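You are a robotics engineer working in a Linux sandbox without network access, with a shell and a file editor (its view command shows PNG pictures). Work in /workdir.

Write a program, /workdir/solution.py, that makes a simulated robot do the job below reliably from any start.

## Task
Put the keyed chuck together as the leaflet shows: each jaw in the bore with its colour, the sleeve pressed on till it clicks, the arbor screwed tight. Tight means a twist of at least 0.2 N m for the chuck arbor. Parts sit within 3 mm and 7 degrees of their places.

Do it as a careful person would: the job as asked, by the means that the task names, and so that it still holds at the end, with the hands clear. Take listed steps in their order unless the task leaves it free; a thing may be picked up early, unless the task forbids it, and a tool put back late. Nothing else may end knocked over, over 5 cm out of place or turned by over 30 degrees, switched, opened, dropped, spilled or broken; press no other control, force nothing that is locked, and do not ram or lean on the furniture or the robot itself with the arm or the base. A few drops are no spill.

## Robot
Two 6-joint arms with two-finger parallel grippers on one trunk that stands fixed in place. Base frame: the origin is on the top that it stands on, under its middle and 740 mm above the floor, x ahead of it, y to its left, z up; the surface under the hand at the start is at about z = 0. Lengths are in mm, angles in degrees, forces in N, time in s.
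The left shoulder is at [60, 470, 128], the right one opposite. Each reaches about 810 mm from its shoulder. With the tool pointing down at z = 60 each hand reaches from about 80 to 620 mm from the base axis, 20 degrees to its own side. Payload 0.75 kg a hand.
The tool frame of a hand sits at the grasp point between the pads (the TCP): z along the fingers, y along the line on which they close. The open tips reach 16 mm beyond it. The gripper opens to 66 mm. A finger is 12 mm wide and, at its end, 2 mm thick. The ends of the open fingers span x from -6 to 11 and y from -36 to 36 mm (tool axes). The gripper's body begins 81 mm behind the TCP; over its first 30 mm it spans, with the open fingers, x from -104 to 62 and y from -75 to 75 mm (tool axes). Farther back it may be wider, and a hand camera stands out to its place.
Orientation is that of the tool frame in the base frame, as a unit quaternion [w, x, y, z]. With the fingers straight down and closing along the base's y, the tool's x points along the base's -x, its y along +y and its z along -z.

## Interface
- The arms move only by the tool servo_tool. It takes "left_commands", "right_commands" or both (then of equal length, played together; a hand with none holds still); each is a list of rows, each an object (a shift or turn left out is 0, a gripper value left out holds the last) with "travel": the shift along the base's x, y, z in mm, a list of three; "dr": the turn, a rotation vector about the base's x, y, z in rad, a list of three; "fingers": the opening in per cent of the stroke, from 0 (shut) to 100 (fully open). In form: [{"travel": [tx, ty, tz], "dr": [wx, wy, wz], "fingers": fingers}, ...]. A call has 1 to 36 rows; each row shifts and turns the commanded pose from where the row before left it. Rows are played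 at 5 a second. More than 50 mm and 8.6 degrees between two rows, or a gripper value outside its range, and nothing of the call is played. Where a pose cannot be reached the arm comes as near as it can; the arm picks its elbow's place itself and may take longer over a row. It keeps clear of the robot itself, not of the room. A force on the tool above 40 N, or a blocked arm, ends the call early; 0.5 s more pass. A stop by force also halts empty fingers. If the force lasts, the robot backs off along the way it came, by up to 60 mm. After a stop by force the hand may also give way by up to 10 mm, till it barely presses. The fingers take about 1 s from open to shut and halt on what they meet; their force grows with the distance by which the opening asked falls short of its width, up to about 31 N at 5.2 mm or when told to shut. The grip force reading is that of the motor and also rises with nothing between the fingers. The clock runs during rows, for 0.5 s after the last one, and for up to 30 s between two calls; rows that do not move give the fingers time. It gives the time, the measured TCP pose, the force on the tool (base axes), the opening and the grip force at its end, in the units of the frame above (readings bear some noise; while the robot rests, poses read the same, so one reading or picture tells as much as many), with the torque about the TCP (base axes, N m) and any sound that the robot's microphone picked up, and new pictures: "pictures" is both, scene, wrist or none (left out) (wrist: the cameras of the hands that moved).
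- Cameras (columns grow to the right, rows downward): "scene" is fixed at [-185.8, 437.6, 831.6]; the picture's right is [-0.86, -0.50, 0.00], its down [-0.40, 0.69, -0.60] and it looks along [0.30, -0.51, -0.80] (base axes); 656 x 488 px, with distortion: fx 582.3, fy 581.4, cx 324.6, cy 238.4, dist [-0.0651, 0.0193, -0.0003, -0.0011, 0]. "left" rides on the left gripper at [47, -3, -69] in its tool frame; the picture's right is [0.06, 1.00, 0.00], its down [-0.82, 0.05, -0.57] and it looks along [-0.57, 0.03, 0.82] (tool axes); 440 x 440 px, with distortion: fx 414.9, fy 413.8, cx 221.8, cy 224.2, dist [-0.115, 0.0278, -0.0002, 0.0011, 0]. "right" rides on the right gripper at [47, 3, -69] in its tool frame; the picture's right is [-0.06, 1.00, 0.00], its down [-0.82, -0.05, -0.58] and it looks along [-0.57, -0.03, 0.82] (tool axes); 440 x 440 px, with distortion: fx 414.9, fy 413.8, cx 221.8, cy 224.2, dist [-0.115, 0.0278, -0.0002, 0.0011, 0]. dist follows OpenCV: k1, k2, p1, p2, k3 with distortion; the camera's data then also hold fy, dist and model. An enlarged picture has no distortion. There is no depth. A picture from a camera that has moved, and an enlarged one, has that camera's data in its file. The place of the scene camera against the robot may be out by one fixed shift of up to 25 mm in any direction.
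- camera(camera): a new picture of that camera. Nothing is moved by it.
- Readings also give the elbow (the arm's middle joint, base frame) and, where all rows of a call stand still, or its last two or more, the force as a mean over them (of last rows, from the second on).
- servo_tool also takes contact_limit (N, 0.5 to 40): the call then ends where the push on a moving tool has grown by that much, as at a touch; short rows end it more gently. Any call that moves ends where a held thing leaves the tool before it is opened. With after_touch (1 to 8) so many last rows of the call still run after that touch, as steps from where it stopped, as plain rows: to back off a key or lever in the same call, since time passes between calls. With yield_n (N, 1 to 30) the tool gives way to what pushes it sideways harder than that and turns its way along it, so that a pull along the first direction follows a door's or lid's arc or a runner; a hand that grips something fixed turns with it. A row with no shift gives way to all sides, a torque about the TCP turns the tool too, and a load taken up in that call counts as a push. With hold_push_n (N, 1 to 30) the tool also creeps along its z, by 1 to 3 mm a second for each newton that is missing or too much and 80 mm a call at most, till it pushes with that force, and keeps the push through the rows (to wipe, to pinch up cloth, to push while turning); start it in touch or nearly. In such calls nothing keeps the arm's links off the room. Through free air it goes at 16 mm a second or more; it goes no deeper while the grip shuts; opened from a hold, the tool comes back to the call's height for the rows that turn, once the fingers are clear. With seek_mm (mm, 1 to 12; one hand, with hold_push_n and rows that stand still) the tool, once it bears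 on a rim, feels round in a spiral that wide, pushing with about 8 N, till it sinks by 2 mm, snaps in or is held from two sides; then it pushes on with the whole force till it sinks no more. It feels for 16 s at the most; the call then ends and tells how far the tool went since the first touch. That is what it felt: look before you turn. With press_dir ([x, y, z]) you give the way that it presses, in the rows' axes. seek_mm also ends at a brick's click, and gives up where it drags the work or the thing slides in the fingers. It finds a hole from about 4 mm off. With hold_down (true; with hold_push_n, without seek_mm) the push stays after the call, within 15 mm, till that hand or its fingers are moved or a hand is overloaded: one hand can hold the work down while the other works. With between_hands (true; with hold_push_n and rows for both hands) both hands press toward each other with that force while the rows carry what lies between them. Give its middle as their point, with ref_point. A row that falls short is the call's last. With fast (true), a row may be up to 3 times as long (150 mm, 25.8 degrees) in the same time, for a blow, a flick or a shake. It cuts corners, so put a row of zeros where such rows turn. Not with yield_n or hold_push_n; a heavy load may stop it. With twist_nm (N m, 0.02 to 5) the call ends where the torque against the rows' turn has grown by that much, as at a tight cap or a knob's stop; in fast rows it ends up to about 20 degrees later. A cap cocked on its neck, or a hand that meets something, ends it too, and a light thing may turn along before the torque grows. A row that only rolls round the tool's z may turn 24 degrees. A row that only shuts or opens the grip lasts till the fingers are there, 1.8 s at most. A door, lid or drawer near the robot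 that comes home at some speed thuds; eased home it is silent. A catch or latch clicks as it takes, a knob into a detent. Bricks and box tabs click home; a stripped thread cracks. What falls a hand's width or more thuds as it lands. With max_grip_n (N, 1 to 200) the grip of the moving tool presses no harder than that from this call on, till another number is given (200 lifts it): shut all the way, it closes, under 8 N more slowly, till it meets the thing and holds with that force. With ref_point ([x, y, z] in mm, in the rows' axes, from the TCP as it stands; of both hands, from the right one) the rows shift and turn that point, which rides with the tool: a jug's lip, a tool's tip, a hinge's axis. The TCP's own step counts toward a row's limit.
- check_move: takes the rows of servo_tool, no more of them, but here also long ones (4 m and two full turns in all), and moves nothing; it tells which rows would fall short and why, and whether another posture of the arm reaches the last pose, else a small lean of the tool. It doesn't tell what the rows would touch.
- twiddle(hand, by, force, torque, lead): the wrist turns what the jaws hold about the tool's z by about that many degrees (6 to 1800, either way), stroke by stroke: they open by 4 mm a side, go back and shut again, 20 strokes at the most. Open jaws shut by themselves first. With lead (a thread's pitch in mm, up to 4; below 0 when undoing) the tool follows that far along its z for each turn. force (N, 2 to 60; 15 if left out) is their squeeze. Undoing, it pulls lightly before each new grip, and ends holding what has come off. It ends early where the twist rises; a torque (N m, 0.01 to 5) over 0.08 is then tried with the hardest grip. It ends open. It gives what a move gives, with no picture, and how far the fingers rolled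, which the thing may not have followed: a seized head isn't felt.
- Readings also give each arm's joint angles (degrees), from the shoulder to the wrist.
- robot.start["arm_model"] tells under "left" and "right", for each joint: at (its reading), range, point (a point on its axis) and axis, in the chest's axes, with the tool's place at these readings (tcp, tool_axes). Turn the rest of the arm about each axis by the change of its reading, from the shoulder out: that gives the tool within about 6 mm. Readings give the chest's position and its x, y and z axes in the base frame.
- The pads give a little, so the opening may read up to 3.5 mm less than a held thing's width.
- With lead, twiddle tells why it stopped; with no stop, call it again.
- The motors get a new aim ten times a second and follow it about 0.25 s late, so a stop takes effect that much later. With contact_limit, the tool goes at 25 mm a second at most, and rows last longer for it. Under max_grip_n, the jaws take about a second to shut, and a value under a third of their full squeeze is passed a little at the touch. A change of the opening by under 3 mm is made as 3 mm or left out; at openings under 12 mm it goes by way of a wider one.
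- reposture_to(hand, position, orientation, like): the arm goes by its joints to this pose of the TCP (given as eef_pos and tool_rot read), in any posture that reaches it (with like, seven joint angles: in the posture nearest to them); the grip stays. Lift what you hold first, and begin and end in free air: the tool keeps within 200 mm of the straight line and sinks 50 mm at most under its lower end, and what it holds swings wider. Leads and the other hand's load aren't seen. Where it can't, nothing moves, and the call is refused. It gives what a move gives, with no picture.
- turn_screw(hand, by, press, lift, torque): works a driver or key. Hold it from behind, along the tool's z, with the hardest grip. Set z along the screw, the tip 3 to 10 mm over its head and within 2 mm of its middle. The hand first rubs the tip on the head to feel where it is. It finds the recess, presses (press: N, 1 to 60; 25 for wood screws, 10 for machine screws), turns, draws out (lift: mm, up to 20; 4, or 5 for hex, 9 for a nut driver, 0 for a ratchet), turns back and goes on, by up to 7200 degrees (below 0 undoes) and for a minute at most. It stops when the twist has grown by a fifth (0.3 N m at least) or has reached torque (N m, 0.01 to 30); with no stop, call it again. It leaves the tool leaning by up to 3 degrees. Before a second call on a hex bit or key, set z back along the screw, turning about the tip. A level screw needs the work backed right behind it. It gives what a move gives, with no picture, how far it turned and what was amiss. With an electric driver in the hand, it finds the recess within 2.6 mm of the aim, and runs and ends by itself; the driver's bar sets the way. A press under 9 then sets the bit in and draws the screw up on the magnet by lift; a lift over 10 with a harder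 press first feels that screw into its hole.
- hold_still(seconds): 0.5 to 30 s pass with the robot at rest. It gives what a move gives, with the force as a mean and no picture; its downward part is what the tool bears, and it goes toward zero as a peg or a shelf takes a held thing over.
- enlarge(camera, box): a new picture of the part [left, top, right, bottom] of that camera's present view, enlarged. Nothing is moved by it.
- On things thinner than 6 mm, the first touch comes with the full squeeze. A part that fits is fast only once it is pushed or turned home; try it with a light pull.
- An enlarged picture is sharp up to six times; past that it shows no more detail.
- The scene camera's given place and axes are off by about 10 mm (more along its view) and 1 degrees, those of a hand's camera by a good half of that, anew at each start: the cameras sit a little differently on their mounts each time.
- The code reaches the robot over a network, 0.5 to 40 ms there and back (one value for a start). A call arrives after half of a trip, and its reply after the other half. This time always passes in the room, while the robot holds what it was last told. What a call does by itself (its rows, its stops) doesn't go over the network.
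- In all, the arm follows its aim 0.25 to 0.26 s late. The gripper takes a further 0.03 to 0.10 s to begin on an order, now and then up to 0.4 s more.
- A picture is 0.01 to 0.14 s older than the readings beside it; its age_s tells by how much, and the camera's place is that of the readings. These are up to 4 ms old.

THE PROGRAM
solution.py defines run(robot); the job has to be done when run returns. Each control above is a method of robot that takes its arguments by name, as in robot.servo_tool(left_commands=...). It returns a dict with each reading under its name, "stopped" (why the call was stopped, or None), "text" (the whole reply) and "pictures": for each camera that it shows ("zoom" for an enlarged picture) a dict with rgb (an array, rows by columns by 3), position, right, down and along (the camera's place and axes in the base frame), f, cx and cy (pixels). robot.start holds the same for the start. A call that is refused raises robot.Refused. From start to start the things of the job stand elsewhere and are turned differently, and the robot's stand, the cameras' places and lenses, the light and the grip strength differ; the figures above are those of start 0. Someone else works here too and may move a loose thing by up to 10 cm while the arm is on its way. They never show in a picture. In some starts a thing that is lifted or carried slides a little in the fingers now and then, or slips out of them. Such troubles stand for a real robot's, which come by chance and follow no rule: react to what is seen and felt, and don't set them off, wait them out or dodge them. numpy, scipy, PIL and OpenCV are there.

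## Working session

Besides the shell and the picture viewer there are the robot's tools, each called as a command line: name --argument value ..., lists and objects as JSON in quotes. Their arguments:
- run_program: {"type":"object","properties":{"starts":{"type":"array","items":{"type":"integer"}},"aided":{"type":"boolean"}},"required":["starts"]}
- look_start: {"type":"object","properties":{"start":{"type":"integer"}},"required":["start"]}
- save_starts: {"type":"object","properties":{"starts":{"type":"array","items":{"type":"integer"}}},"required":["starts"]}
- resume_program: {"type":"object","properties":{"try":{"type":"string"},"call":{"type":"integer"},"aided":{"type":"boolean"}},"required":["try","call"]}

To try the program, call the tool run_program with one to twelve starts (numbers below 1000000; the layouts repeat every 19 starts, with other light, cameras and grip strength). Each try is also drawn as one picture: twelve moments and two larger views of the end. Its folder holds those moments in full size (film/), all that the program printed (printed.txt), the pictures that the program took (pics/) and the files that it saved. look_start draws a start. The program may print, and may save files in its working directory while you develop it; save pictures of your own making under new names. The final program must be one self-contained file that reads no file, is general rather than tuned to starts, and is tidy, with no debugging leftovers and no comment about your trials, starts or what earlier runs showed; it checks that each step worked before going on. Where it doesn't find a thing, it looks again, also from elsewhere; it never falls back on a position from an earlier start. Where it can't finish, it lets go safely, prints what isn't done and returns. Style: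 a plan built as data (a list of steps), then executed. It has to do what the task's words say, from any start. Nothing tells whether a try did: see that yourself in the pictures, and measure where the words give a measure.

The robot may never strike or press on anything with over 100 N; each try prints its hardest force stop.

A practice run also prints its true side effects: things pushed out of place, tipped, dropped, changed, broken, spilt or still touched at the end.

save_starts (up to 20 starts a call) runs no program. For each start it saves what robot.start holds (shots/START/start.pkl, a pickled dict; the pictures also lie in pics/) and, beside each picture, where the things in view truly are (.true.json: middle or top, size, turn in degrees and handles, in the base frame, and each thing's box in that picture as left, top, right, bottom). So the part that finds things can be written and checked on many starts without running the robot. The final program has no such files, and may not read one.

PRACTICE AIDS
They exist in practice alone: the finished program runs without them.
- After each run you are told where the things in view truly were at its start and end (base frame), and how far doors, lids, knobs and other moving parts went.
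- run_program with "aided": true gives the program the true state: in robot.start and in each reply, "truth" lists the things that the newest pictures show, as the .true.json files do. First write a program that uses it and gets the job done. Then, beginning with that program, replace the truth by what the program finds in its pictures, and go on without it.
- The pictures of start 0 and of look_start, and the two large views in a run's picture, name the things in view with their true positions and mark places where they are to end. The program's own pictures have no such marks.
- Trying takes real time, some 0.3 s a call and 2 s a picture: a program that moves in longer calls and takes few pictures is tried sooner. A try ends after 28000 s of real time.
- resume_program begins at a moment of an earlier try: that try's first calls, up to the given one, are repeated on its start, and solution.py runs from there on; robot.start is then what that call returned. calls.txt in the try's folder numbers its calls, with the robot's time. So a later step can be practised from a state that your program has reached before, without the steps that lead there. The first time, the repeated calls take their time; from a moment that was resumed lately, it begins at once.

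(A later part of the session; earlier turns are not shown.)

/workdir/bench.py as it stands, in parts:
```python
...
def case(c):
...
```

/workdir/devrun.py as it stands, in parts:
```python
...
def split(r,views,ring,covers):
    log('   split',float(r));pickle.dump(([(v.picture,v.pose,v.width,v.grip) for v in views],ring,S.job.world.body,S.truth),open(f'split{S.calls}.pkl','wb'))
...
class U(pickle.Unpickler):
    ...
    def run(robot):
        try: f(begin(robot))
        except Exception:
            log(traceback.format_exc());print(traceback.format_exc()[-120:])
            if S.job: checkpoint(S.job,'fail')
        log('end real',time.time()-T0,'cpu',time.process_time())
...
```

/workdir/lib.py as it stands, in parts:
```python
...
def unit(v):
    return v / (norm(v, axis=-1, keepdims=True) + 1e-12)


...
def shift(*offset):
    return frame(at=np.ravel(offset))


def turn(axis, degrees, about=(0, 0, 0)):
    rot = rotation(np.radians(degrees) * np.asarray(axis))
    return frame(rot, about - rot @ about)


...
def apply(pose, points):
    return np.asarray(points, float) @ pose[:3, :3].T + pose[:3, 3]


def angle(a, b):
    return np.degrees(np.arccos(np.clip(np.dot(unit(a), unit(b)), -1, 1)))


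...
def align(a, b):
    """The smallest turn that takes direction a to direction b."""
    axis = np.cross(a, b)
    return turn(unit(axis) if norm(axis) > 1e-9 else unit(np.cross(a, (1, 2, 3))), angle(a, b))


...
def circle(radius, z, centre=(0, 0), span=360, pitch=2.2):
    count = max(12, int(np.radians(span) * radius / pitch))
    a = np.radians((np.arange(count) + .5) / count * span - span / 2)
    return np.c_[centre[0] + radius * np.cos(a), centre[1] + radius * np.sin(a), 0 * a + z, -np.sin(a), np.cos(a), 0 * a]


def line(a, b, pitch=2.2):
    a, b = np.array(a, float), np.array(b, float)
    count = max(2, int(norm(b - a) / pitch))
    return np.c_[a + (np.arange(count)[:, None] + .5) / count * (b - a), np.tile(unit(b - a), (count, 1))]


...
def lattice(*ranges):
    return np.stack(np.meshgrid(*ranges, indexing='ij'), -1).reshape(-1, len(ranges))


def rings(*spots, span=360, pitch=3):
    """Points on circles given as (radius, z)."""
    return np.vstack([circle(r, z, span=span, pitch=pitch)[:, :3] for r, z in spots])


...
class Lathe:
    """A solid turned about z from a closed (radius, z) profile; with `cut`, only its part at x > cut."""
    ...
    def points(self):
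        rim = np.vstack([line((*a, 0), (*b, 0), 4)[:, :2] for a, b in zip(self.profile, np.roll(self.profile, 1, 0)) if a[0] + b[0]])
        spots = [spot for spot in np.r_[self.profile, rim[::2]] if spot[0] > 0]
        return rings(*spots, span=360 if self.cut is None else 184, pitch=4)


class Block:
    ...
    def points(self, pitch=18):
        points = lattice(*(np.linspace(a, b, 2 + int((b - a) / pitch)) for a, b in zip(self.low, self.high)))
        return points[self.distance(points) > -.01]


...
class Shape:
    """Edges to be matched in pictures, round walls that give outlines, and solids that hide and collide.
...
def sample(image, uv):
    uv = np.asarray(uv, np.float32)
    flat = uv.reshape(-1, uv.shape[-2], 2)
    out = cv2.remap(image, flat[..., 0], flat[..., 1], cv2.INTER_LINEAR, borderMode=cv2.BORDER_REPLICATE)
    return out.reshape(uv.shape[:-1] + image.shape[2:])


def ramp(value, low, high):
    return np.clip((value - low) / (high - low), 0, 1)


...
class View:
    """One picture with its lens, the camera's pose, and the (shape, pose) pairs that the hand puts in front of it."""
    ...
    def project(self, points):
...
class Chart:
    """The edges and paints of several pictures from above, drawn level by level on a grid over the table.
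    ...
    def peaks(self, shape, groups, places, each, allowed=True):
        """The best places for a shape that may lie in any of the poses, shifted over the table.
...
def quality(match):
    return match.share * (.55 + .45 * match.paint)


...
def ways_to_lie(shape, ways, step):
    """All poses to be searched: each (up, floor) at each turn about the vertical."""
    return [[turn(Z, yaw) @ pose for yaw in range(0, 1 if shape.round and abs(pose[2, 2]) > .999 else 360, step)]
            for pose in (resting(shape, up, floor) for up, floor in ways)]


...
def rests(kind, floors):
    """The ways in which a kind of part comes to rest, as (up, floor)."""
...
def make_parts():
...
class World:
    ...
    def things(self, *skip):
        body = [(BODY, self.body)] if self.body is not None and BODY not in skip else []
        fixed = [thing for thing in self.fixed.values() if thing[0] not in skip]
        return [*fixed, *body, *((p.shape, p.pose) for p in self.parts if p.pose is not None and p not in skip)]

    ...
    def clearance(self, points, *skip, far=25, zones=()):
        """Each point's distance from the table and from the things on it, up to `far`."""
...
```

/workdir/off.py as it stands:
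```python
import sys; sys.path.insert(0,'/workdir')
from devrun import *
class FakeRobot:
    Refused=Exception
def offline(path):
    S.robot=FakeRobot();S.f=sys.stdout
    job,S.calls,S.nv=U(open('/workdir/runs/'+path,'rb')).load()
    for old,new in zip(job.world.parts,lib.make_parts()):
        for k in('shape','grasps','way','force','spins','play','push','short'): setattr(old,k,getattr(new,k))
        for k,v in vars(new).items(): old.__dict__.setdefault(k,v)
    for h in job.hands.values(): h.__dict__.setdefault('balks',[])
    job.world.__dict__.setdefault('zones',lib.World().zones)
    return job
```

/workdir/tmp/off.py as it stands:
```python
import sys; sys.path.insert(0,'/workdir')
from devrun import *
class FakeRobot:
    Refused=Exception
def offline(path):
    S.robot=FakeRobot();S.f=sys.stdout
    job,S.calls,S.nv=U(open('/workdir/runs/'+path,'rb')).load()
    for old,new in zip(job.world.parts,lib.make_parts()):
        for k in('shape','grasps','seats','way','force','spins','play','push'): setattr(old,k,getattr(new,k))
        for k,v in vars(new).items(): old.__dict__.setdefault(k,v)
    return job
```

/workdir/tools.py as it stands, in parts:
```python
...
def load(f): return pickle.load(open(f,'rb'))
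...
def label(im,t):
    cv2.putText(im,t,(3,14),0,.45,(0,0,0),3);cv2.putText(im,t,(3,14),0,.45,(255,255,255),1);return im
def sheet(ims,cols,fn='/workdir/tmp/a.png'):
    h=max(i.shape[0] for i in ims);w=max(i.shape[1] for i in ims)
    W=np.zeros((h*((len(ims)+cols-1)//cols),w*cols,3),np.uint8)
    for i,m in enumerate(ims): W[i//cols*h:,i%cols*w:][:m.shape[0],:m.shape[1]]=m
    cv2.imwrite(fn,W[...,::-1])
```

```bash
cd /workdir; tail -n5 tmp/b0.txt; tail -n5 tmp/b1.txt; cat > an73.py <<'EOF'
from off import *
R=load('tmp/cands0.pkl')+load('tmp/cands1.pkl')
P={p.name:p for p in make_parts()}
DIRS=np.array([[np.cos(a),np.sin(a)] for a in np.arange(24)*np.pi/12])
def topple(part,pose,clear,tol):
    pts=apply(pose,part.shape.points)[clear<clear.min()+tol,:2]-apply(pose,part.shape.middle)[:2]
    return (pts@DIRS.T).min(0).max()
def merit(part,x,st=0,cnt=None,tol=3,lo=4,hi=12):
    a,k,pose,share,paint,count,clear=x
    if part.kind in('jaw','arbor') and pose[2,2]>.7: clear=np.where(part.shape.points[:,2]<24,np.maximum(clear,0),clear)
    m=share*(.55+.45*paint)*(1-.5*ramp(abs(clear.min()),2.5,8))
    if st: m*=1-st*ramp(topple(part,pose,clear,tol),lo,hi)
    if cnt: m*=ramp(count,*cnt)
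    return m
def err(part,pose,t):
    ax=(turn(Z,t['yaw'])@turn(X,t['tilt']))[:3,2]
    tilt=angle(pose[:3,2],Z);d=apply(pose,part.shape.middle)-t['at']
    dt=abs(tilt-t['tilt'])
    if part.kind in('jaw','arbor','ring'): dt=abs(min(tilt,180-tilt)-min(t['tilt'],180-t['tilt']))
    return norm(d[:2]),abs(d[2]),dt
def evaluate(name,kinds=('free',),gate=.42,show=False,**kw):
    S=collections.defaultdict(collections.Counter)
    for c,t,X_ in R:
        part=P[c['name']];xs=[x for x in X_ if x[0] in kinds]
        if not xs: continue
        x=max(xs,key=lambda x:merit(part,x,**kw));m=merit(part,x,**kw)
        if t is None: r='false' if m>gate else 'none'
        else:
            e=err(part,x[2],t);ok=e[0]<7 and e[1]<4 and e[2]<7
            r='miss' if m<=gate else 'ok' if ok else 'wrong'
        S[part.kind][r]+=1
        if show and r in('false','miss','wrong'): print(r,c['run'],c['v'],part.kind,x[0],f'm{m:.2f} sh{x[3]:.2f} p{x[4]:.2f} n{x[5]} c{x[6].min():.1f} top{topple(part,x[2],x[6],3):.0f}',apply(x[2],part.shape.middle).round(),f't{angle(x[2][:3,2],Z):.0f}',t and (t['at'].round(),t['tilt']))
    print(name,{k:dict(v) for k,v in S.items()})
if __name__=='__main__':
    evaluate('old');evaluate('tied',('free','tied'));evaluate('st',('free','tied'),st=.4);evaluate('st cnt',('free','tied'),st=.4,cnt=(20,110),show=True)
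EOF
python an73.py
```

```text
real	16m31.976s
user	15m49.751s
sys	0m8.185s

real	16m26.825s
user	15m45.796s
sys	0m8.194s
old {'jaw': {'ok': 46, 'none': 15, 'wrong': 9, 'miss': 12}, 'half': {'ok': 113, 'wrong': 3, 'miss': 8, 'none': 16, 'false': 1}, 'arbor': {'ok': 58, 'miss': 2, 'none': 2}, 'ring': {'ok': 15}, 'sleeve': {'ok': 9, 'wrong': 1}}
tied {'jaw': {'ok': 48, 'none': 15, 'miss': 12, 'wrong': 7}, 'half': {'ok': 116, 'miss': 8, 'none': 16, 'false': 1}, 'arbor': {'ok': 59, 'miss': 1, 'none': 2}, 'ring': {'ok': 15}, 'sleeve': {'ok': 9, 'wrong': 1}}
st {'jaw': {'ok': 51, 'none': 15, 'miss': 13, 'wrong': 3}, 'half': {'ok': 116, 'miss': 8, 'none': 16, 'false': 1}, 'arbor': {'ok': 59, 'miss': 1, 'none': 2}, 'ring': {'ok': 15}, 'sleeve': {'ok': 9, 'wrong': 1}}
miss 063_start86 (74, 75) half free m0.36 sh0.41 p0.73 n315 c1.8 top-5 [ 29. 113.  15.] t89 (array([ 28., 107.,  12.]), 90)
miss 063_start86 (109, 110) half free m0.30 sh0.42 p0.73 n292 c-4.4 top3 [57.  5.  6.] t15 (array([56.,  8.,  5.]), 180)
miss 063_start86 (115, 116) half tied m0.26 sh0.43 p0.63 n302 c-3.2 top9 [57.  5.  5.] t1 (array([56.,  8.,  5.]), 180)
miss 067_start104 (204, 205) half free m0.32 sh0.42 p0.50 n304 c0.9 top-5 [169. 375.  13.] t96 (array([170., 378.,  12.]), 90)
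miss 067_start97 (154, 155) arbor tied m0.35 sh0.35 p0.99 n409 c-0.8 top3 [  16. -211.   12.] t90 (array([  13., -212.,   13.]), 90)
miss 067_start98 (102, 103) jaw free m0.41 sh0.47 p0.73 n262 c0.6 top-5 [ 97. 207.  19.] t100 (array([ 95., 208.,  20.]), 105)
wrong 067_start98 (161, 162) jaw tied m0.43 sh0.47 p0.78 n290 c-0.3 top-3 [260.  41.   8.] t78 (array([260.,  43.,   5.]), 90)
wrong 067_start98 (188, 189) jaw free m0.52 sh0.63 p0.96 n267 c0.1 top7 [ 98. 107.   8.] t99 (array([ 96., 106.,   5.]), 90)
miss 067_start98 (213, 214) half free m0.42 sh0.53 p0.54 n233 c-2.2 top-12 [ 39. 267.  12.] t178 (array([ 39., 265.,  14.]), 0)
miss 068_start117 (79, 80) half free m0.39 sh0.51 p0.47 n278 c0.4 top-12 [261. 377.   6.] t178 (array([259., 381.,   5.]), 0)
miss 069_start122 (46, 47) jaw free m0.34 sh0.35 p0.94 n277 c-0.0 top-3 [ 163. -106.    5.] t91 (array([ 161., -102.,    5.]), 90)
miss 069_start122 (59, 60) jaw free m0.31 sh0.33 p0.92 n277 c-1.8 top-3 [ 163. -106.    4.] t94 (array([ 161., -102.,    5.]), 90)
miss 069_start122 (101, 102) jaw tied m0.33 sh0.34 p0.92 n268 c-0.7 top-4 [ 163. -106.    4.] t90 (array([ 160., -102.,    5.]), 90)
miss 069_start122 (134, 135) jaw free m0.35 sh0.36 p0.93 n274 c-0.4 top-3 [ 163. -106.    6.] t93 (array([ 160., -102.,    5.]), 90)
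miss 063_start86 (113, 114) half free m0.24 sh0.79 p0.67 n230 c-7.0 top22 [56.  8.  6.] t178 (array([56.,  8.,  5.]), 180)
miss 063_start86 (117, 118) half free m0.24 sh0.38 p0.37 n295 c-3.9 top-10 [57.  5.  6.] t12 (array([56.,  8.,  5.]), 180)
wrong 067_start104 (137, 138) jaw free m0.57 sh0.58 p0.96 n262 c-0.8 top-5 [140. -69.   9.] t99 (array([139., -70.,   5.]), 90)
wrong 067_start96 (157, 158) sleeve free m0.52 sh0.54 p0.93 n430 c-2.5 top-26 [272. -67.  18.] t2 (array([272., -65.,  19.]), 180)
miss 067_start98 (50, 51) jaw free m0.39 sh0.45 p0.73 n262 c-0.0 top-5 [ 97. 207.  18.] t100 (array([ 95., 208.,  20.]), 105)
miss 067_start98 (145, 146) jaw free m0.41 sh0.42 p0.94 n255 c-1.6 top-2 [258.  42.   6.] t89 (array([258.,  43.,   5.]), 90)
miss 067_start98 (151, 152) jaw tied m0.35 sh0.42 p0.72 n252 c-3.1 top-3 [261.  40.   8.] t78 (array([260.,  43.,   5.]), 90)
miss 069_start121 (106, 107) jaw free m0.40 sh0.44 p0.80 n279 c2.0 top-1 [ 170. -308.    9.] t96 (array([ 170., -306.,    5.]), 90)
miss 069_start122 (49, 50) jaw free m0.31 sh0.32 p0.92 n270 c-0.5 top-3 [ 164. -106.    5.] t89 (array([ 161., -102.,    5.]), 90)
miss 069_start122 (73, 74) jaw free m0.33 sh0.35 p0.93 n274 c-0.3 top-3 [ 163. -106.    4.] t91 (array([ 161., -102.,    5.]), 90)
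miss 069_start122 (131, 132) jaw free m0.33 sh0.35 p0.91 n273 c-0.4 top-3 [ 163. -106.    6.] t93 (array([ 160., -102.,    5.]), 90)
miss 069_start122 (137, 138) jaw free m0.35 sh0.36 p0.91 n271 c-0.5 top-3 [ 163. -106.    5.] t92 (array([ 160., -102.,    5.]), 90)
st cnt {'jaw': {'ok': 51, 'none': 15, 'miss': 13, 'wrong': 3}, 'half': {'ok': 116, 'miss': 8, 'none': 17}, 'arbor': {'ok': 59, 'miss': 1, 'none': 2}, 'ring': {'ok': 15}, 'sleeve': {'ok': 9, 'wrong': 1}}
```

```bash
cd /workdir && cat > an74.py <<'EOF'
from off import *
R=load('tmp/cands0.pkl')+load('tmp/cands1.pkl');ims=[]
for run,v in(('069_start122',(46,47)),('067_start98',(145,146)),('067_start98',(188,189)),('067_start104',(137,138)),('069_start121',(106,107)),('069_start125',(107,108))):
    c,t,X_=next(r for r in R if r[0]['run']==run and r[0]['v']==v)
    for n in v:
        d=load(f'runs/{run}/v{n:03d}.pkl');vw=View(d['pic'],d['pose']);u=np.int32(np.clip(vw.project(t['at'])-82,0,440-165))
        im=cv2.resize(vw.rgb[u[1]:u[1]+165,u[0]:u[0]+165],None,fx=2,fy=2,interpolation=cv2.INTER_CUBIC);ims.append(label(im.copy(),f'{run[4:]} {n}'))
sheet(ims,4)
EOF
python an74.py; sed -n 1,135p src/b_shapes.py
```

```text
# ---------------------------------------------------------------- shapes
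# An edge is a row of six numbers: a point and the direction of the edge there.


def circle(radius, z, centre=(0, 0), span=360, pitch=2.2):
    count = max(12, int(np.radians(span) * radius / pitch))
    a = np.radians((np.arange(count) + .5) / count * span - span / 2)
    return np.c_[centre[0] + radius * np.cos(a), centre[1] + radius * np.sin(a), 0 * a + z, -np.sin(a), np.cos(a), 0 * a]


def line(a, b, pitch=2.2):
    a, b = np.array(a, float), np.array(b, float)
    count = max(2, int(norm(b - a) / pitch))
    return np.c_[a + (np.arange(count)[:, None] + .5) / count * (b - a), np.tile(unit(b - a), (count, 1))]


def polygon(corners, pitch=2.2):
    return np.vstack([line(corners[i - 1], corners[i], pitch) for i in range(len(corners))])


def rectangle(x0, x1, y0, y1, z, pitch=2.2):
    return polygon([(x0, y0, z), (x1, y0, z), (x1, y1, z), (x0, y1, z)], pitch)


def lattice(*ranges):
    return np.stack(np.meshgrid(*ranges, indexing='ij'), -1).reshape(-1, len(ranges))


def rings(*spots, span=360, pitch=3):
    """Points on circles given as (radius, z)."""
    return np.vstack([circle(r, z, span=span, pitch=pitch)[:, :3] for r, z in spots])


def placed(pose, edges):
    return np.c_[apply(pose, edges[:, :3]), edges[:, 3:] @ pose[:3, :3].T]


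class Lathe:
    """A solid turned about z from a closed (radius, z) profile; with `cut`, only its part at x > cut."""

    def __init__(self, profile, cut=None):
        self.profile, self.cut = np.array(profile, float), cut
        self.low = np.array([0, self.profile[:, 1].min()]) - 12
        mask = np.zeros(np.int32((self.profile.max(0) + 12 - self.low) * 10)[::-1], np.uint8)
        for side in (1, -1):
            cv2.fillPoly(mask, [np.int32(np.round((self.profile * (side, 1) - self.low) * 10))], 1)
        self.field = (cv2.distanceTransform(1 - mask, cv2.DIST_L2, 5) - cv2.distanceTransform(mask, cv2.DIST_L2, 5)) / 10

    def distance(self, p):
        r, z = (np.hypot(p[..., 0], p[..., 1]) - self.low[0]) * 10 + .5, (p[..., 2] - self.low[1]) * 10 + .5
        i, j = np.clip(z, 0, len(self.field) - 1), np.minimum(r, self.field.shape[1] - 1)
        d, beyond = self.field[i.astype(int), j.astype(int)], np.hypot(z - i, r - j) / 10
        d = np.where(beyond > 0, np.maximum(d, beyond + 12), d)
        return d if self.cut is None else np.maximum(d, self.cut - p[..., 0])

    def points(self):
        rim = np.vstack([line((*a, 0), (*b, 0), 4)[:, :2] for a, b in zip(self.profile, np.roll(self.profile, 1, 0)) if a[0] + b[0]])
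        spots = [spot for spot in np.r_[self.profile, rim[::2]] if spot[0] > 0]
        return rings(*spots, span=360 if self.cut is None else 184, pitch=4)


class Block:
    def __init__(self, x0, x1, y0, y1, z0, z1):
        self.low, self.high = np.array([x0, y0, z0], float), np.array([x1, y1, z1], float)

    def distance(self, p):
        d = np.maximum(self.low - p, p - self.high)
        return norm(np.maximum(d, 0), axis=-1) + np.minimum(d.max(-1), 0)

    def points(self, pitch=18):
        points = lattice(*(np.linspace(a, b, 2 + int((b - a) / pitch)) for a, b in zip(self.low, self.high)))
        return points[self.distance(points) > -.01]


class Wedge:
    """A convex solid from faces given as (outward normal, point)."""

    def __init__(self, faces):
        self.normals = unit(np.array([normal for normal, _ in faces], float))
        self.levels = (self.normals * [point for _, point in faces]).sum(1)

    def distance(self, p):
        return (p @ self.normals.T - self.levels).max(-1)


class Shape:
    """Edges to be matched in pictures, round walls that give outlines, and solids that hide and collide.

    `skin` lists points by their paint; `grain` holds edges that are there in kind but not in a known place.
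    """

    def __init__(self, curves, walls, solids, middle, reach, skin=None, grain=()):
        self.curves, self.grain = np.vstack([np.zeros((0, 6)), *curves]), np.vstack([np.zeros((0, 6)), *grain])
        self.walls, self.solids, self.skin = walls, solids, skin or {}
        self.middle, self.reach = np.array(middle, float), reach
        self.round = isinstance(solids[0], Lathe) and solids[0].cut is None and len(solids) == 1

    def points(self):
        return np.vstack([solid.points() for solid in self.solids])

    def distance(self, points):
        return np.min([solid.distance(points) for solid in self.solids], axis=0)

    def edges(self, eye):
        found = [self.curves]
        for r0, z0, r1, z1 in self.walls:
            facing = (r0 + (r1 - r0) / (z1 - z0) * (eye[2] - z0)) / (np.hypot(*eye[:2]) + 1e-9)
            for side in (1, -1) if abs(facing) < 1 else ():
                a = np.arctan2(eye[1], eye[0]) + side * np.arccos(facing)
                c, s = np.cos(a), np.sin(a)
                if self.solids[0].cut is None or c > .03:
                    found.append(line((r0 * c, r0 * s, z0), (r1 * c, r1 * s, z1), 1.4))
        return np.vstack(found)

    def hides(self, points, eye):
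        """Which of the points (own frame) cannot be seen from the eye."""
        way = unit(eye - points)
        along = ((self.middle - points) * way).sum(1)
        half = np.sqrt(np.maximum(self.reach ** 2 - norm(self.middle - points, axis=1) ** 2 + along ** 2, 0))
        t, end = np.maximum(along - half, .4), np.minimum(along + half, norm(eye - points, axis=1))
        hidden = np.zeros(len(points), bool)
        live = np.flatnonzero((half > 0) & (t < end))
        while len(live):
            d = self.distance(points[live] + way[live] * t[live, None])
            hidden[live[d < -.25]] = True
            t[live] += np.maximum(d + .25, np.clip(t[live] / 25, .5, 2))
            live = live[(d >= -.25) & (t[live] < end[live])]
        return hidden


# The chuck body's frame: the origin on the table under its axis, the red bore towards +y.
STAND_TOP, FLANGE, COLLAR, SHOULDER, SPIGOT = 19.85, 56.8, 62.0, 95.85, 100.5
```

View /workdir/tmp/a.png

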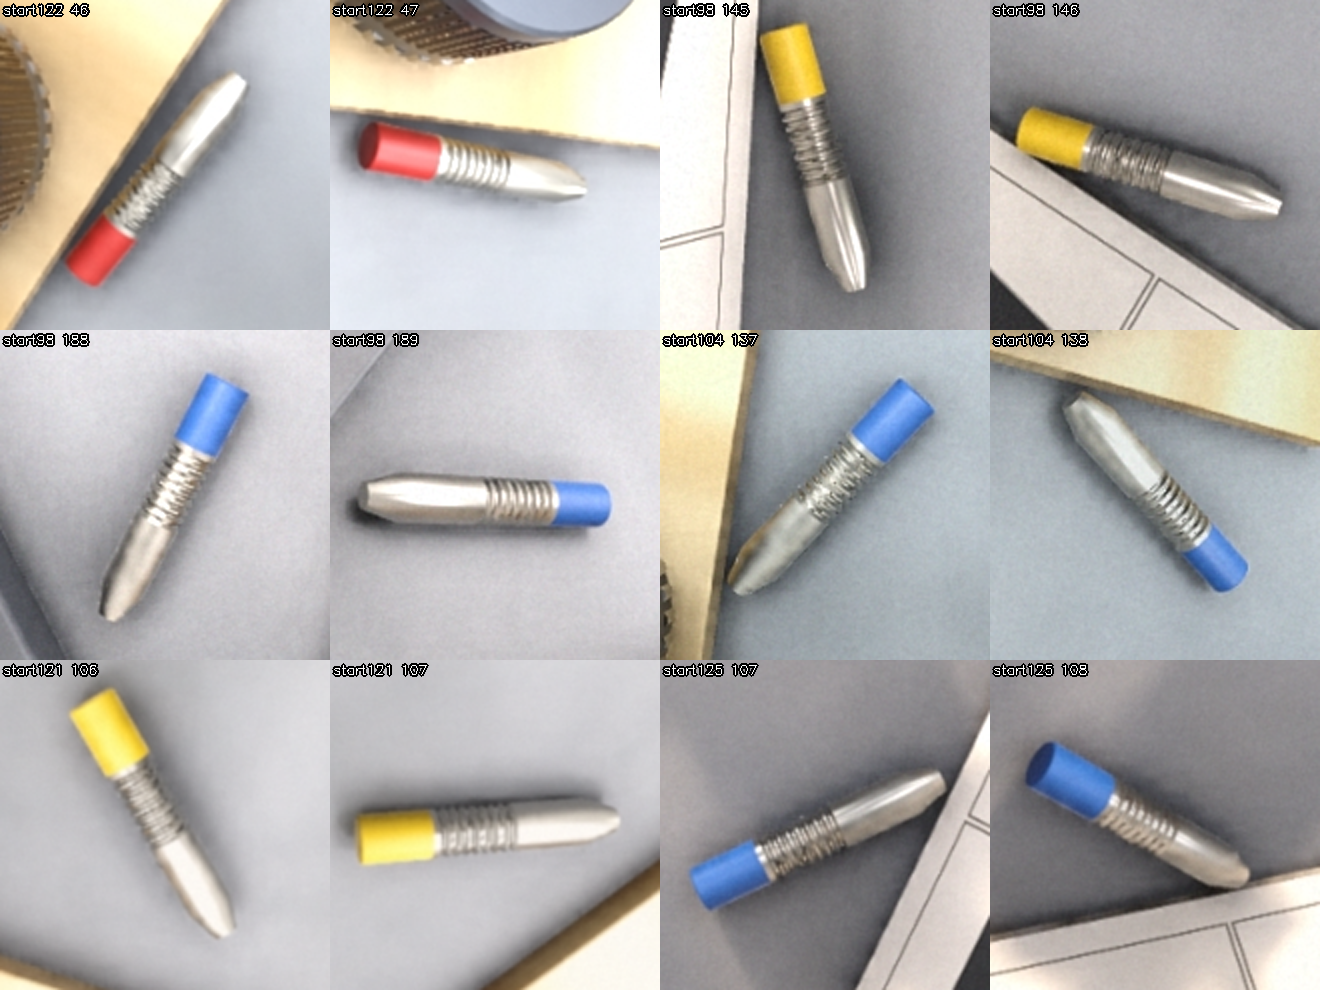

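```bash
cd /workdir && cat > an75.py <<'EOF'
from bench import *
R=load('tmp/cands0.pkl')+load('tmp/cands1.pkl')
def jaw(colour,zt=23.8,taper=((1.8,1),(4.5,8)),extra=((4.6,8,1.4),),r=4.55,rt=4.7):
    curves=[circle(4.62,54,pitch=.9),circle(4.62,39,pitch=1.1),circle(rt,zt,pitch=1.4)]+[circle(a,b,pitch=p) for a,b,p in extra]
    walls=[(4.62,38.7,4.62,54),(r,taper[-1][1]+1,r,38.7)]+[(*a,*b) for a,b in zip(taper,taper[1:])]
    solid=Lathe([(0,0),(taper[0][0]-.2,0),(4.5,taper[-1][1]),(4.5,54),(0,54)])
    skin={colour:rings((2,54),(4.5,51),(4.5,47),(4.5,42)),'grey':rings((4.5,34),(4.5,28))}
    return Shape(curves,walls,[solid],(0,0,27),28,skin)
def lying():
    out=[]
    for c,t,X_ in R:
        if t and 'jaw' in c['name'] and t['tilt']==90:
            w,part,views,middle,t=case(c)
            ax=(turn(Z,t['yaw'])@turn(X,90))[:3,2];best=None
            for s in(1,-1):
                g=shift(*t['at'][:2],t['at'][2]-.5)@align(Z,s*ax)@shift(0,0,-27)
                for dx,dy in lattice((-2.5,0,2.5),(-2.5,0,2.5)):
                    m=fit(views,part.shape,shift(dx,dy,0)@g,((.5,.5,5),(3,3,1)),w.things(part),(5,3,2,2))
                    if best is None or quality(m)>quality(best): best=m
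            out.append((c,[(v.rgb,v.focal,v.centre,v.dist,v.pose) for v in views],best.pose,best.share,t))
    pickle.dump(out,open('tmp/lying.pkl','wb'));print(len(out))
def mk(vs): return [View(dict(rgb=a,f=b[0],fy=b[1],cx=c[0],cy=c[1],dist=d),p) for a,b,c,d,p in vs]
if __name__=='__main__':
    lying();L=load('tmp/lying.pkl');ims=[]
    for c,vs,pose,sh,t in L[::3][:12]:
        print(c['run'],c['v'],round(sh,2),(apply(pose,27*Z)-t['at']).round(1))
        # unroll: picture of the plane through the axis, facing the camera
        for v in mk(vs)[:1]:
            a=pose[:3,2];b=unit(np.cross(a,v.pose[:3,3]-pose[:3,3]))
            g=lattice(np.arange(-8,8,1/9),np.arange(-6,60,1/9));uv=v.project(pose[:3,3]+g[:,1:]*a+g[:,:1]*b).reshape(144,-1,2)
            im=sample(v.rgb,uv).copy()
            for z in range(0,55,6): cv2.line(im,((z+6)*9,0),((z+6)*9,12),(0,255,0))
            for z,r in((1,1.8),(8,4.5),(23.8,4.6),(39,4.6),(54,4.6)):
                for s in(1,-1): cv2.circle(im,(int((z+6)*9),int((8+s*r)*9)),2,(255,0,255),-1)
            ims.append(im)
    ims+=[ims[0]*0]*(len(ims)%2)
    cv2.imwrite('tmp/a.png',np.vstack([np.hstack(ims[i:i+2]) for i in range(0,len(ims),2)])[...,::-1])
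EOF
python an75.py
```

```text
44
067_start104 (52, 53) 0.65 [-0.6  0.5 -0.3]
067_start104 (142, 143) 0.1 [ 2.5 -0.1 -0.8]
067_start98 (148, 149) 0.53 [ 0.8 -0.9 -0.2]
067_start99 (67, 68) 0.6 [ 0.5  0.3 -0. ]
069_start122 (59, 60) 0.47 [ 3.   0.2 -0.2]
069_start123 (50, 51) 0.58 [0.4 1.  0.2]
069_start125 (110, 111) 0.51 [-0.2 -1.6  0. ]
067_start104 (107, 108) 0.55 [-0.8  0.4  0.1]
067_start104 (147, 148) 0.1 [ 2.1  3.4 -0.8]
067_start98 (145, 146) 0.56 [ 0.8 -0.8  0.4]
067_start98 (193, 194) 0.61 [ 2.7 -0.6 -0.3]
069_start121 (59, 60) 0.58 [1.  0.1 0.8]
```

View /workdir/tmp/a.png

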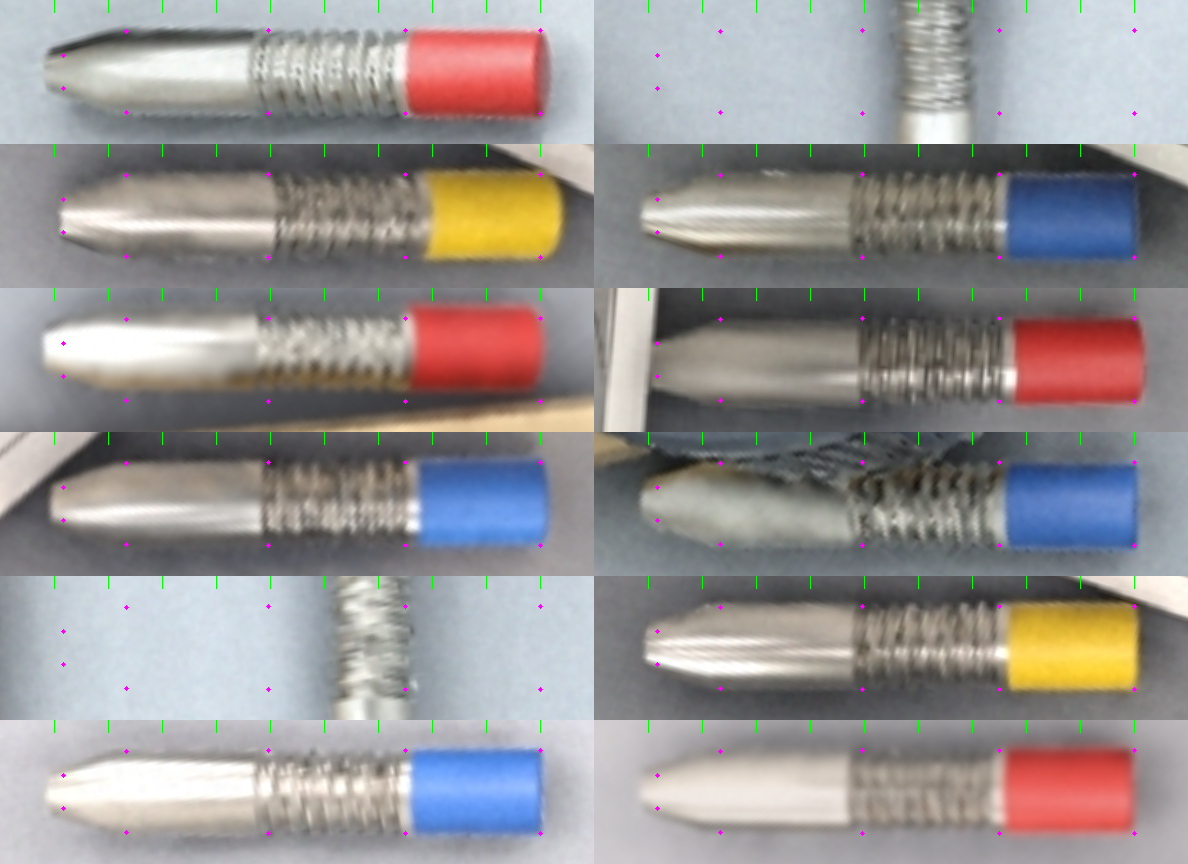

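```bash
cd /workdir && cat > an76.py <<'EOF'
from an73 import *
for kind in('jaw','half','arbor'):
    A=[];B=[]
    for c,t,X_ in R:
        part=P[c['name']]
        if part.kind!=kind or not X_: continue
        x=max(X_,key=lambda x:merit(part,x,st=.4,cnt=(20,110)));m=merit(part,x,st=.4,cnt=(20,110))
        (A if t else B).append((round(m,2),round(x[4],2),x[5]))
    print(kind,'true',[tuple(map(float,a)) for a in sorted(A)[:16]]);print('  none',[tuple(map(float,a)) for a in sorted(B)[::-1][:10]],'min count',min(a[2] for a in A))
EOF
python an76.py
cat > bench2.py <<'EOF'
from bench import *
R=load('tmp/cands0.pkl')+load('tmp/cands1.pkl');k=int(sys.argv[1]);out=[]
for c,t,X_ in [r for r in R if r[0]['drop'] and r[0]['name'].split()[-1] in('jaw','half')][k::2]:
    w,part,views,middle,t=case(c)
    covers=w.things(part)
    chart=Chart(views,(middle[0]-55,middle[0]+55,middle[1]-55,middle[1]+55),1)
    near,floors=norm(chart.grid-middle[:2],axis=2)<22,FLOORS[:2+(norm((middle-w.body[:3,3])[:2])<90)]
    for guesses in chart.peaks(part.shape,ways_to_lie(part.shape,rests(part.kind,floors),12),2,10,near):
        for j,g in enumerate(guesses):
            m=fit(views,part.shape,g,((1,1,12),(5,5,1)),covers,(5,4,3,2,2),slop=(.3,1.5))
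            X_.append(('loose',j,m.pose,m.share,m.paint,m.count,w.clearance(apply(m.pose,part.shape.points),part)))
    out.append((c,t,X_))
pickle.dump(out,open(f'tmp/candsb{k}.pkl','wb'))
EOF
python bench2.py 0 & python bench2.py 1; wait; cat > an77.py <<'EOF'
import an73;from an73 import *
an73.R=load('tmp/candsb0.pkl')+load('tmp/candsb1.pkl')
for kinds in(('free',),('free','tied'),('free','loose'),('loose',)): evaluate(str(kinds),kinds,st=.4,cnt=(20,110))
evaluate('x',('free','loose'),st=.4,cnt=(20,110),show=True,gate=.36)
EOF
python an77.py
```

```text
jaw true [(0.31, 0.92, 270.0), (0.31, 0.92, 277.0), (0.33, 0.91, 273.0), (0.33, 0.92, 268.0), (0.33, 0.93, 274.0), (0.34, 0.94, 277.0), (0.35, 0.72, 252.0), (0.35, 0.91, 271.0), (0.35, 0.93, 274.0), (0.39, 0.73, 262.0), (0.4, 0.8, 279.0), (0.41, 0.73, 262.0), (0.41, 0.94, 255.0), (0.43, 0.68, 277.0), (0.43, 0.78, 290.0), (0.43, 0.92, 263.0)]
  none [(0.34, 0.39, 138.0), (0.33, 0.74, 159.0), (0.31, 0.82, 277.0), (0.3, 0.36, 159.0), (0.26, 0.34, 264.0), (0.24, 0.07, 77.0), (0.23, 0.06, 88.0), (0.22, 0.12, 118.0), (0.22, 0.1, 152.0), (0.19, 0.13, 221.0)] min count 199
half true [(0.24, 0.37, 295.0), (0.24, 0.67, 230.0), (0.26, 0.63, 302.0), (0.3, 0.73, 292.0), (0.32, 0.5, 304.0), (0.36, 0.73, 315.0), (0.39, 0.47, 278.0), (0.42, 0.54, 233.0), (0.46, 0.5, 371.0), (0.47, 0.44, 355.0), (0.47, 0.46, 335.0), (0.48, 0.53, 304.0), (0.48, 0.6, 364.0), (0.49, 0.65, 321.0), (0.5, 0.43, 331.0), (0.5, 0.46, 331.0)]
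  none [(0.26, 0.02, 137.0), (0.25, 0.03, 118.0), (0.24, 0.01, 238.0), (0.23, 0.02, 104.0), (0.22, 0.03, 76.0), (0.22, 0.02, 128.0), (0.22, 0.02, 125.0), (0.22, 0.02, 124.0), (0.22, 0.01, 153.0), (0.21, 0.02, 90.0)] min count 230
arbor true [(0.35, 0.99, 409.0), (0.49, 0.99, 412.0), (0.53, 0.83, 410.0), (0.57, 0.99, 393.0), (0.6, 0.92, 403.0), (0.61, 0.85, 410.0), (0.62, 0.86, 395.0), (0.62, 0.89, 397.0), (0.62, 0.98, 422.0), (0.62, 0.99, 403.0), (0.63, 0.96, 391.0), (0.63, 0.99, 412.0), (0.64, 0.75, 413.0), (0.64, 0.9, 411.0), (0.64, 0.99, 413.0), (0.65, 0.83, 409.0)]
  none [(0.28, 0.35, 403.0), (0.19, 0.99, 384.0)] min count 370
('free',) {'jaw': {'ok': 35, 'none': 15, 'miss': 16, 'wrong': 2}, 'half': {'ok': 44, 'none': 12, 'miss': 1}}
('free', 'tied') {'jaw': {'ok': 37, 'none': 15, 'miss': 13, 'wrong': 3}, 'half': {'ok': 44, 'none': 12, 'miss': 1}}
('free', 'loose') {'jaw': {'ok': 36, 'none': 15, 'miss': 14, 'wrong': 3}, 'half': {'ok': 44, 'none': 12, 'miss': 1}}
('loose',) {'jaw': {'ok': 35, 'none': 15, 'miss': 15, 'wrong': 3}, 'half': {'ok': 41, 'miss': 3, 'none': 12, 'wrong': 1}}
wrong 067_start98 (161, 162) jaw loose m0.46 sh0.51 p0.79 n278 c-1.2 top-4 [261.  41.   8.] t79 (array([260.,  43.,   5.]), 90)
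miss 069_start122 (59, 60) jaw loose m0.33 sh0.34 p0.93 n277 c-0.1 top-3 [ 163. -105.    4.] t90 (array([ 161., -102.,    5.]), 90)
miss 069_start122 (101, 102) jaw loose m0.33 sh0.34 p0.92 n272 c-0.3 top-3 [ 162. -106.    4.] t90 (array([ 160., -102.,    5.]), 90)
miss 069_start122 (134, 135) jaw free m0.35 sh0.36 p0.93 n274 c-0.4 top-3 [ 163. -106.    6.] t93 (array([ 160., -102.,    5.]), 90)
miss 069_start122 (49, 50) jaw loose m0.32 sh0.33 p0.92 n268 c-0.6 top-3 [ 164. -106.    4.] t90 (array([ 161., -102.,    5.]), 90)
miss 069_start122 (131, 132) jaw free m0.33 sh0.35 p0.91 n273 c-0.4 top-3 [ 163. -106.    6.] t93 (array([ 160., -102.,    5.]), 90)
miss 067_start104 (204, 205) half free m0.32 sh0.42 p0.50 n304 c0.9 top-5 [169. 375.  13.] t96 (array([170., 378.,  12.]), 90)
wrong 067_start98 (188, 189) jaw free m0.52 sh0.63 p0.96 n267 c0.1 top7 [ 98. 107.   8.] t99 (array([ 96., 106.,   5.]), 90)
miss 069_start122 (46, 47) jaw free m0.34 sh0.35 p0.94 n277 c-0.0 top-3 [ 163. -106.    5.] t91 (array([ 161., -102.,    5.]), 90)
wrong 067_start104 (137, 138) jaw free m0.57 sh0.58 p0.96 n262 c-0.8 top-5 [140. -69.   9.] t99 (array([139., -70.,   5.]), 90)
wrong 067_start98 (151, 152) jaw loose m0.39 sh0.45 p0.72 n255 c-2.8 top-3 [261.  41.   8.] t78 (array([260.,  43.,   5.]), 90)
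wrong 069_start121 (106, 107) jaw free m0.40 sh0.44 p0.80 n279 c2.0 top-1 [ 170. -308.    9.] t96 (array([ 170., -306.,    5.]), 90)
miss 069_start122 (73, 74) jaw loose m0.34 sh0.35 p0.93 n274 c-0.0 top-3 [ 163. -105.    4.] t90 (array([ 161., -102.,    5.]), 90)
miss 069_start122 (137, 138) jaw free m0.35 sh0.36 p0.91 n271 c-0.5 top-3 [ 163. -106.    5.] t92 (array([ 160., -102.,    5.]), 90)
x {'jaw': {'ok': 40, 'none': 15, 'wrong': 5, 'miss': 8}, 'half': {'ok': 44, 'none': 12, 'miss': 1}}
```

```bash
cd /workdir && cat > an78.py <<'EOF'
import an73;from an73 import *
for st,tol,lo,hi in((.4,3,4,12),(.3,2,2,8),(.3,2.5,2,8),(.25,1.5,2,8),(.2,2,0,8),(.3,2,4,12)):
    evaluate(str((st,tol,lo,hi)),('free','tied'),st=st,tol=tol,lo=lo,hi=hi,cnt=(20,160),gate=.33)
evaluate('x',('free','tied'),st=.3,tol=2,lo=2,hi=8,cnt=(20,160),gate=.33,show=True)
# how stable do right, tilted poses look?
for c,t,X_ in R:
    part=P[c['name']]
    if t and X_ and 8<t['tilt']%90<82:
        x=max(X_,key=lambda x:merit(part,x));print(part.kind,t['tilt'],[round(topple(part,x[2],x[6],tol)) for tol in(2,3)],end='; ')
EOF
python an78.py
```

```text
(0.4, 3, 4, 12) {'jaw': {'ok': 59, 'none': 15, 'wrong': 5, 'miss': 3}, 'half': {'ok': 117, 'miss': 5, 'wrong': 2, 'none': 17}, 'arbor': {'ok': 60, 'none': 2}, 'ring': {'ok': 15}, 'sleeve': {'ok': 9, 'wrong': 1}}
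(0.3, 2, 2, 8) {'jaw': {'ok': 58, 'none': 15, 'wrong': 4, 'miss': 5}, 'half': {'ok': 117, 'miss': 5, 'wrong': 2, 'none': 17}, 'arbor': {'ok': 60, 'none': 2}, 'ring': {'ok': 15}, 'sleeve': {'ok': 9, 'wrong': 1}}
(0.3, 2.5, 2, 8) {'jaw': {'ok': 59, 'none': 15, 'wrong': 4, 'miss': 4}, 'half': {'ok': 117, 'miss': 5, 'wrong': 2, 'none': 17}, 'arbor': {'ok': 60, 'none': 2}, 'ring': {'ok': 15}, 'sleeve': {'ok': 9, 'wrong': 1}}
(0.25, 1.5, 2, 8) {'jaw': {'ok': 58, 'none': 15, 'wrong': 4, 'miss': 5}, 'half': {'ok': 117, 'miss': 5, 'wrong': 2, 'none': 17}, 'arbor': {'ok': 60, 'none': 2}, 'ring': {'ok': 15}, 'sleeve': {'ok': 9, 'wrong': 1}}
(0.2, 2, 0, 8) {'jaw': {'ok': 58, 'none': 15, 'wrong': 4, 'miss': 5}, 'half': {'ok': 117, 'miss': 5, 'wrong': 2, 'none': 17}, 'arbor': {'ok': 59, 'miss': 1, 'none': 2}, 'ring': {'ok': 15}, 'sleeve': {'ok': 9, 'wrong': 1}}
(0.3, 2, 4, 12) {'jaw': {'ok': 58, 'none': 15, 'wrong': 5, 'miss': 4}, 'half': {'ok': 117, 'miss': 5, 'wrong': 2, 'none': 17}, 'arbor': {'ok': 60, 'none': 2}, 'ring': {'ok': 15}, 'sleeve': {'ok': 9, 'wrong': 1}}
miss 063_start86 (109, 110) half tied m0.28 sh0.78 p0.63 n228 c-6.7 top22 [56.  8.  5.] t180 (array([56.,  8.,  5.]), 180)
miss 063_start86 (115, 116) half tied m0.28 sh0.77 p0.64 n229 c-6.7 top22 [56.  8.  5.] t180 (array([56.,  8.,  5.]), 180)
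miss 067_start104 (204, 205) half free m0.32 sh0.42 p0.50 n304 c0.9 top-5 [169. 375.  13.] t96 (array([170., 378.,  12.]), 90)
wrong 067_start98 (161, 162) jaw tied m0.43 sh0.47 p0.78 n290 c-0.3 top-3 [260.  41.   8.] t78 (array([260.,  43.,   5.]), 90)
wrong 067_start98 (213, 214) half free m0.42 sh0.53 p0.54 n233 c-2.2 top-12 [ 39. 267.  12.] t178 (array([ 39., 265.,  14.]), 0)
wrong 068_start117 (79, 80) half free m0.39 sh0.51 p0.47 n278 c0.4 top-12 [261. 377.   6.] t178 (array([259., 381.,   5.]), 0)
miss 069_start122 (59, 60) jaw free m0.31 sh0.33 p0.92 n277 c-1.8 top-3 [ 163. -106.    4.] t94 (array([ 161., -102.,    5.]), 90)
miss 069_start122 (101, 102) jaw tied m0.33 sh0.34 p0.92 n268 c-0.7 top-4 [ 163. -106.    4.] t90 (array([ 160., -102.,    5.]), 90)
miss 063_start86 (113, 114) half free m0.28 sh0.79 p0.67 n230 c-7.0 top22 [56.  8.  6.] t178 (array([56.,  8.,  5.]), 180)
miss 063_start86 (117, 118) half free m0.24 sh0.77 p0.35 n217 c-6.5 top22 [56.  8.  5.] t178 (array([56.,  8.,  5.]), 180)
wrong 067_start104 (137, 138) jaw free m0.57 sh0.58 p0.96 n262 c-0.8 top-5 [140. -69.   9.] t99 (array([139., -70.,   5.]), 90)
wrong 067_start96 (157, 158) sleeve free m0.52 sh0.54 p0.93 n430 c-2.5 top-26 [272. -67.  18.] t2 (array([272., -65.,  19.]), 180)
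wrong 067_start98 (50, 51) jaw free m0.37 sh0.41 p0.77 n258 c0.2 top-5 [ 96. 207.  15.] t93 (array([ 95., 208.,  20.]), 105)
wrong 067_start98 (145, 146) jaw free m0.35 sh0.51 p0.96 n245 c-2.1 top17 [257.  42.   8.] t98 (array([258.,  43.,   5.]), 90)
miss 067_start98 (151, 152) jaw tied m0.29 sh0.47 p0.96 n223 c-3.7 top16 [262.  41.  10.] t102 (array([260.,  43.,   5.]), 90)
miss 069_start121 (106, 107) jaw free m0.29 sh0.33 p0.75 n289 c-1.5 top-4 [ 171. -308.    4.] t86 (array([ 170., -306.,    5.]), 90)
miss 069_start122 (49, 50) jaw free m0.31 sh0.32 p0.92 n270 c-0.5 top-3 [ 164. -106.    5.] t89 (array([ 161., -102.,    5.]), 90)
x {'jaw': {'ok': 58, 'none': 15, 'wrong': 4, 'miss': 5}, 'half': {'ok': 117, 'miss': 5, 'wrong': 2, 'none': 17}, 'arbor': {'ok': 60, 'none': 2}, 'ring': {'ok': 15}, 'sleeve': {'ok': 9, 'wrong': 1}}
half 17 [-7, -9]; half 42 [-6, -6]; half 19 [-10, -10]; half 20 [-8, -11]; arbor 31 [-5, -6]; half 19 [-10, -10]; half 18 [-9, -10]; half 19 [-9, -10]; half 17 [-9, -9]; arbor 101 [-7, -7]; arbor 101 [-6, -7]; jaw 105 [-4, -5]; arbor 101 [-6, -6]; arbor 101 [-6, -7]; arbor 108 [-5, -5]; half 24 [-3, -3]; arbor 108 [-6, -6]; arbor 31 [-6, -6]; arbor 101 [-6, -6]; half 37 [-7, -7]; half 18 [-9, -10]; arbor 101 [4, -6]; arbor 101 [-6, -7]; sleeve 16 [-17, -20]; arbor 101 [-6, -6]; half 38 [-6, -6]; half 21 [-6, -6]; arbor 32 [-6, -6]; half 18 [-6, -10]; jaw 105 [15, -5]; arbor 101 [-5, -7]; half 20 [-2, -4]; half 17 [-9, -9]; arbor 101 [-6, -6]; ring 150 [-6, -9]; half 19 [-7, -9]; 
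```

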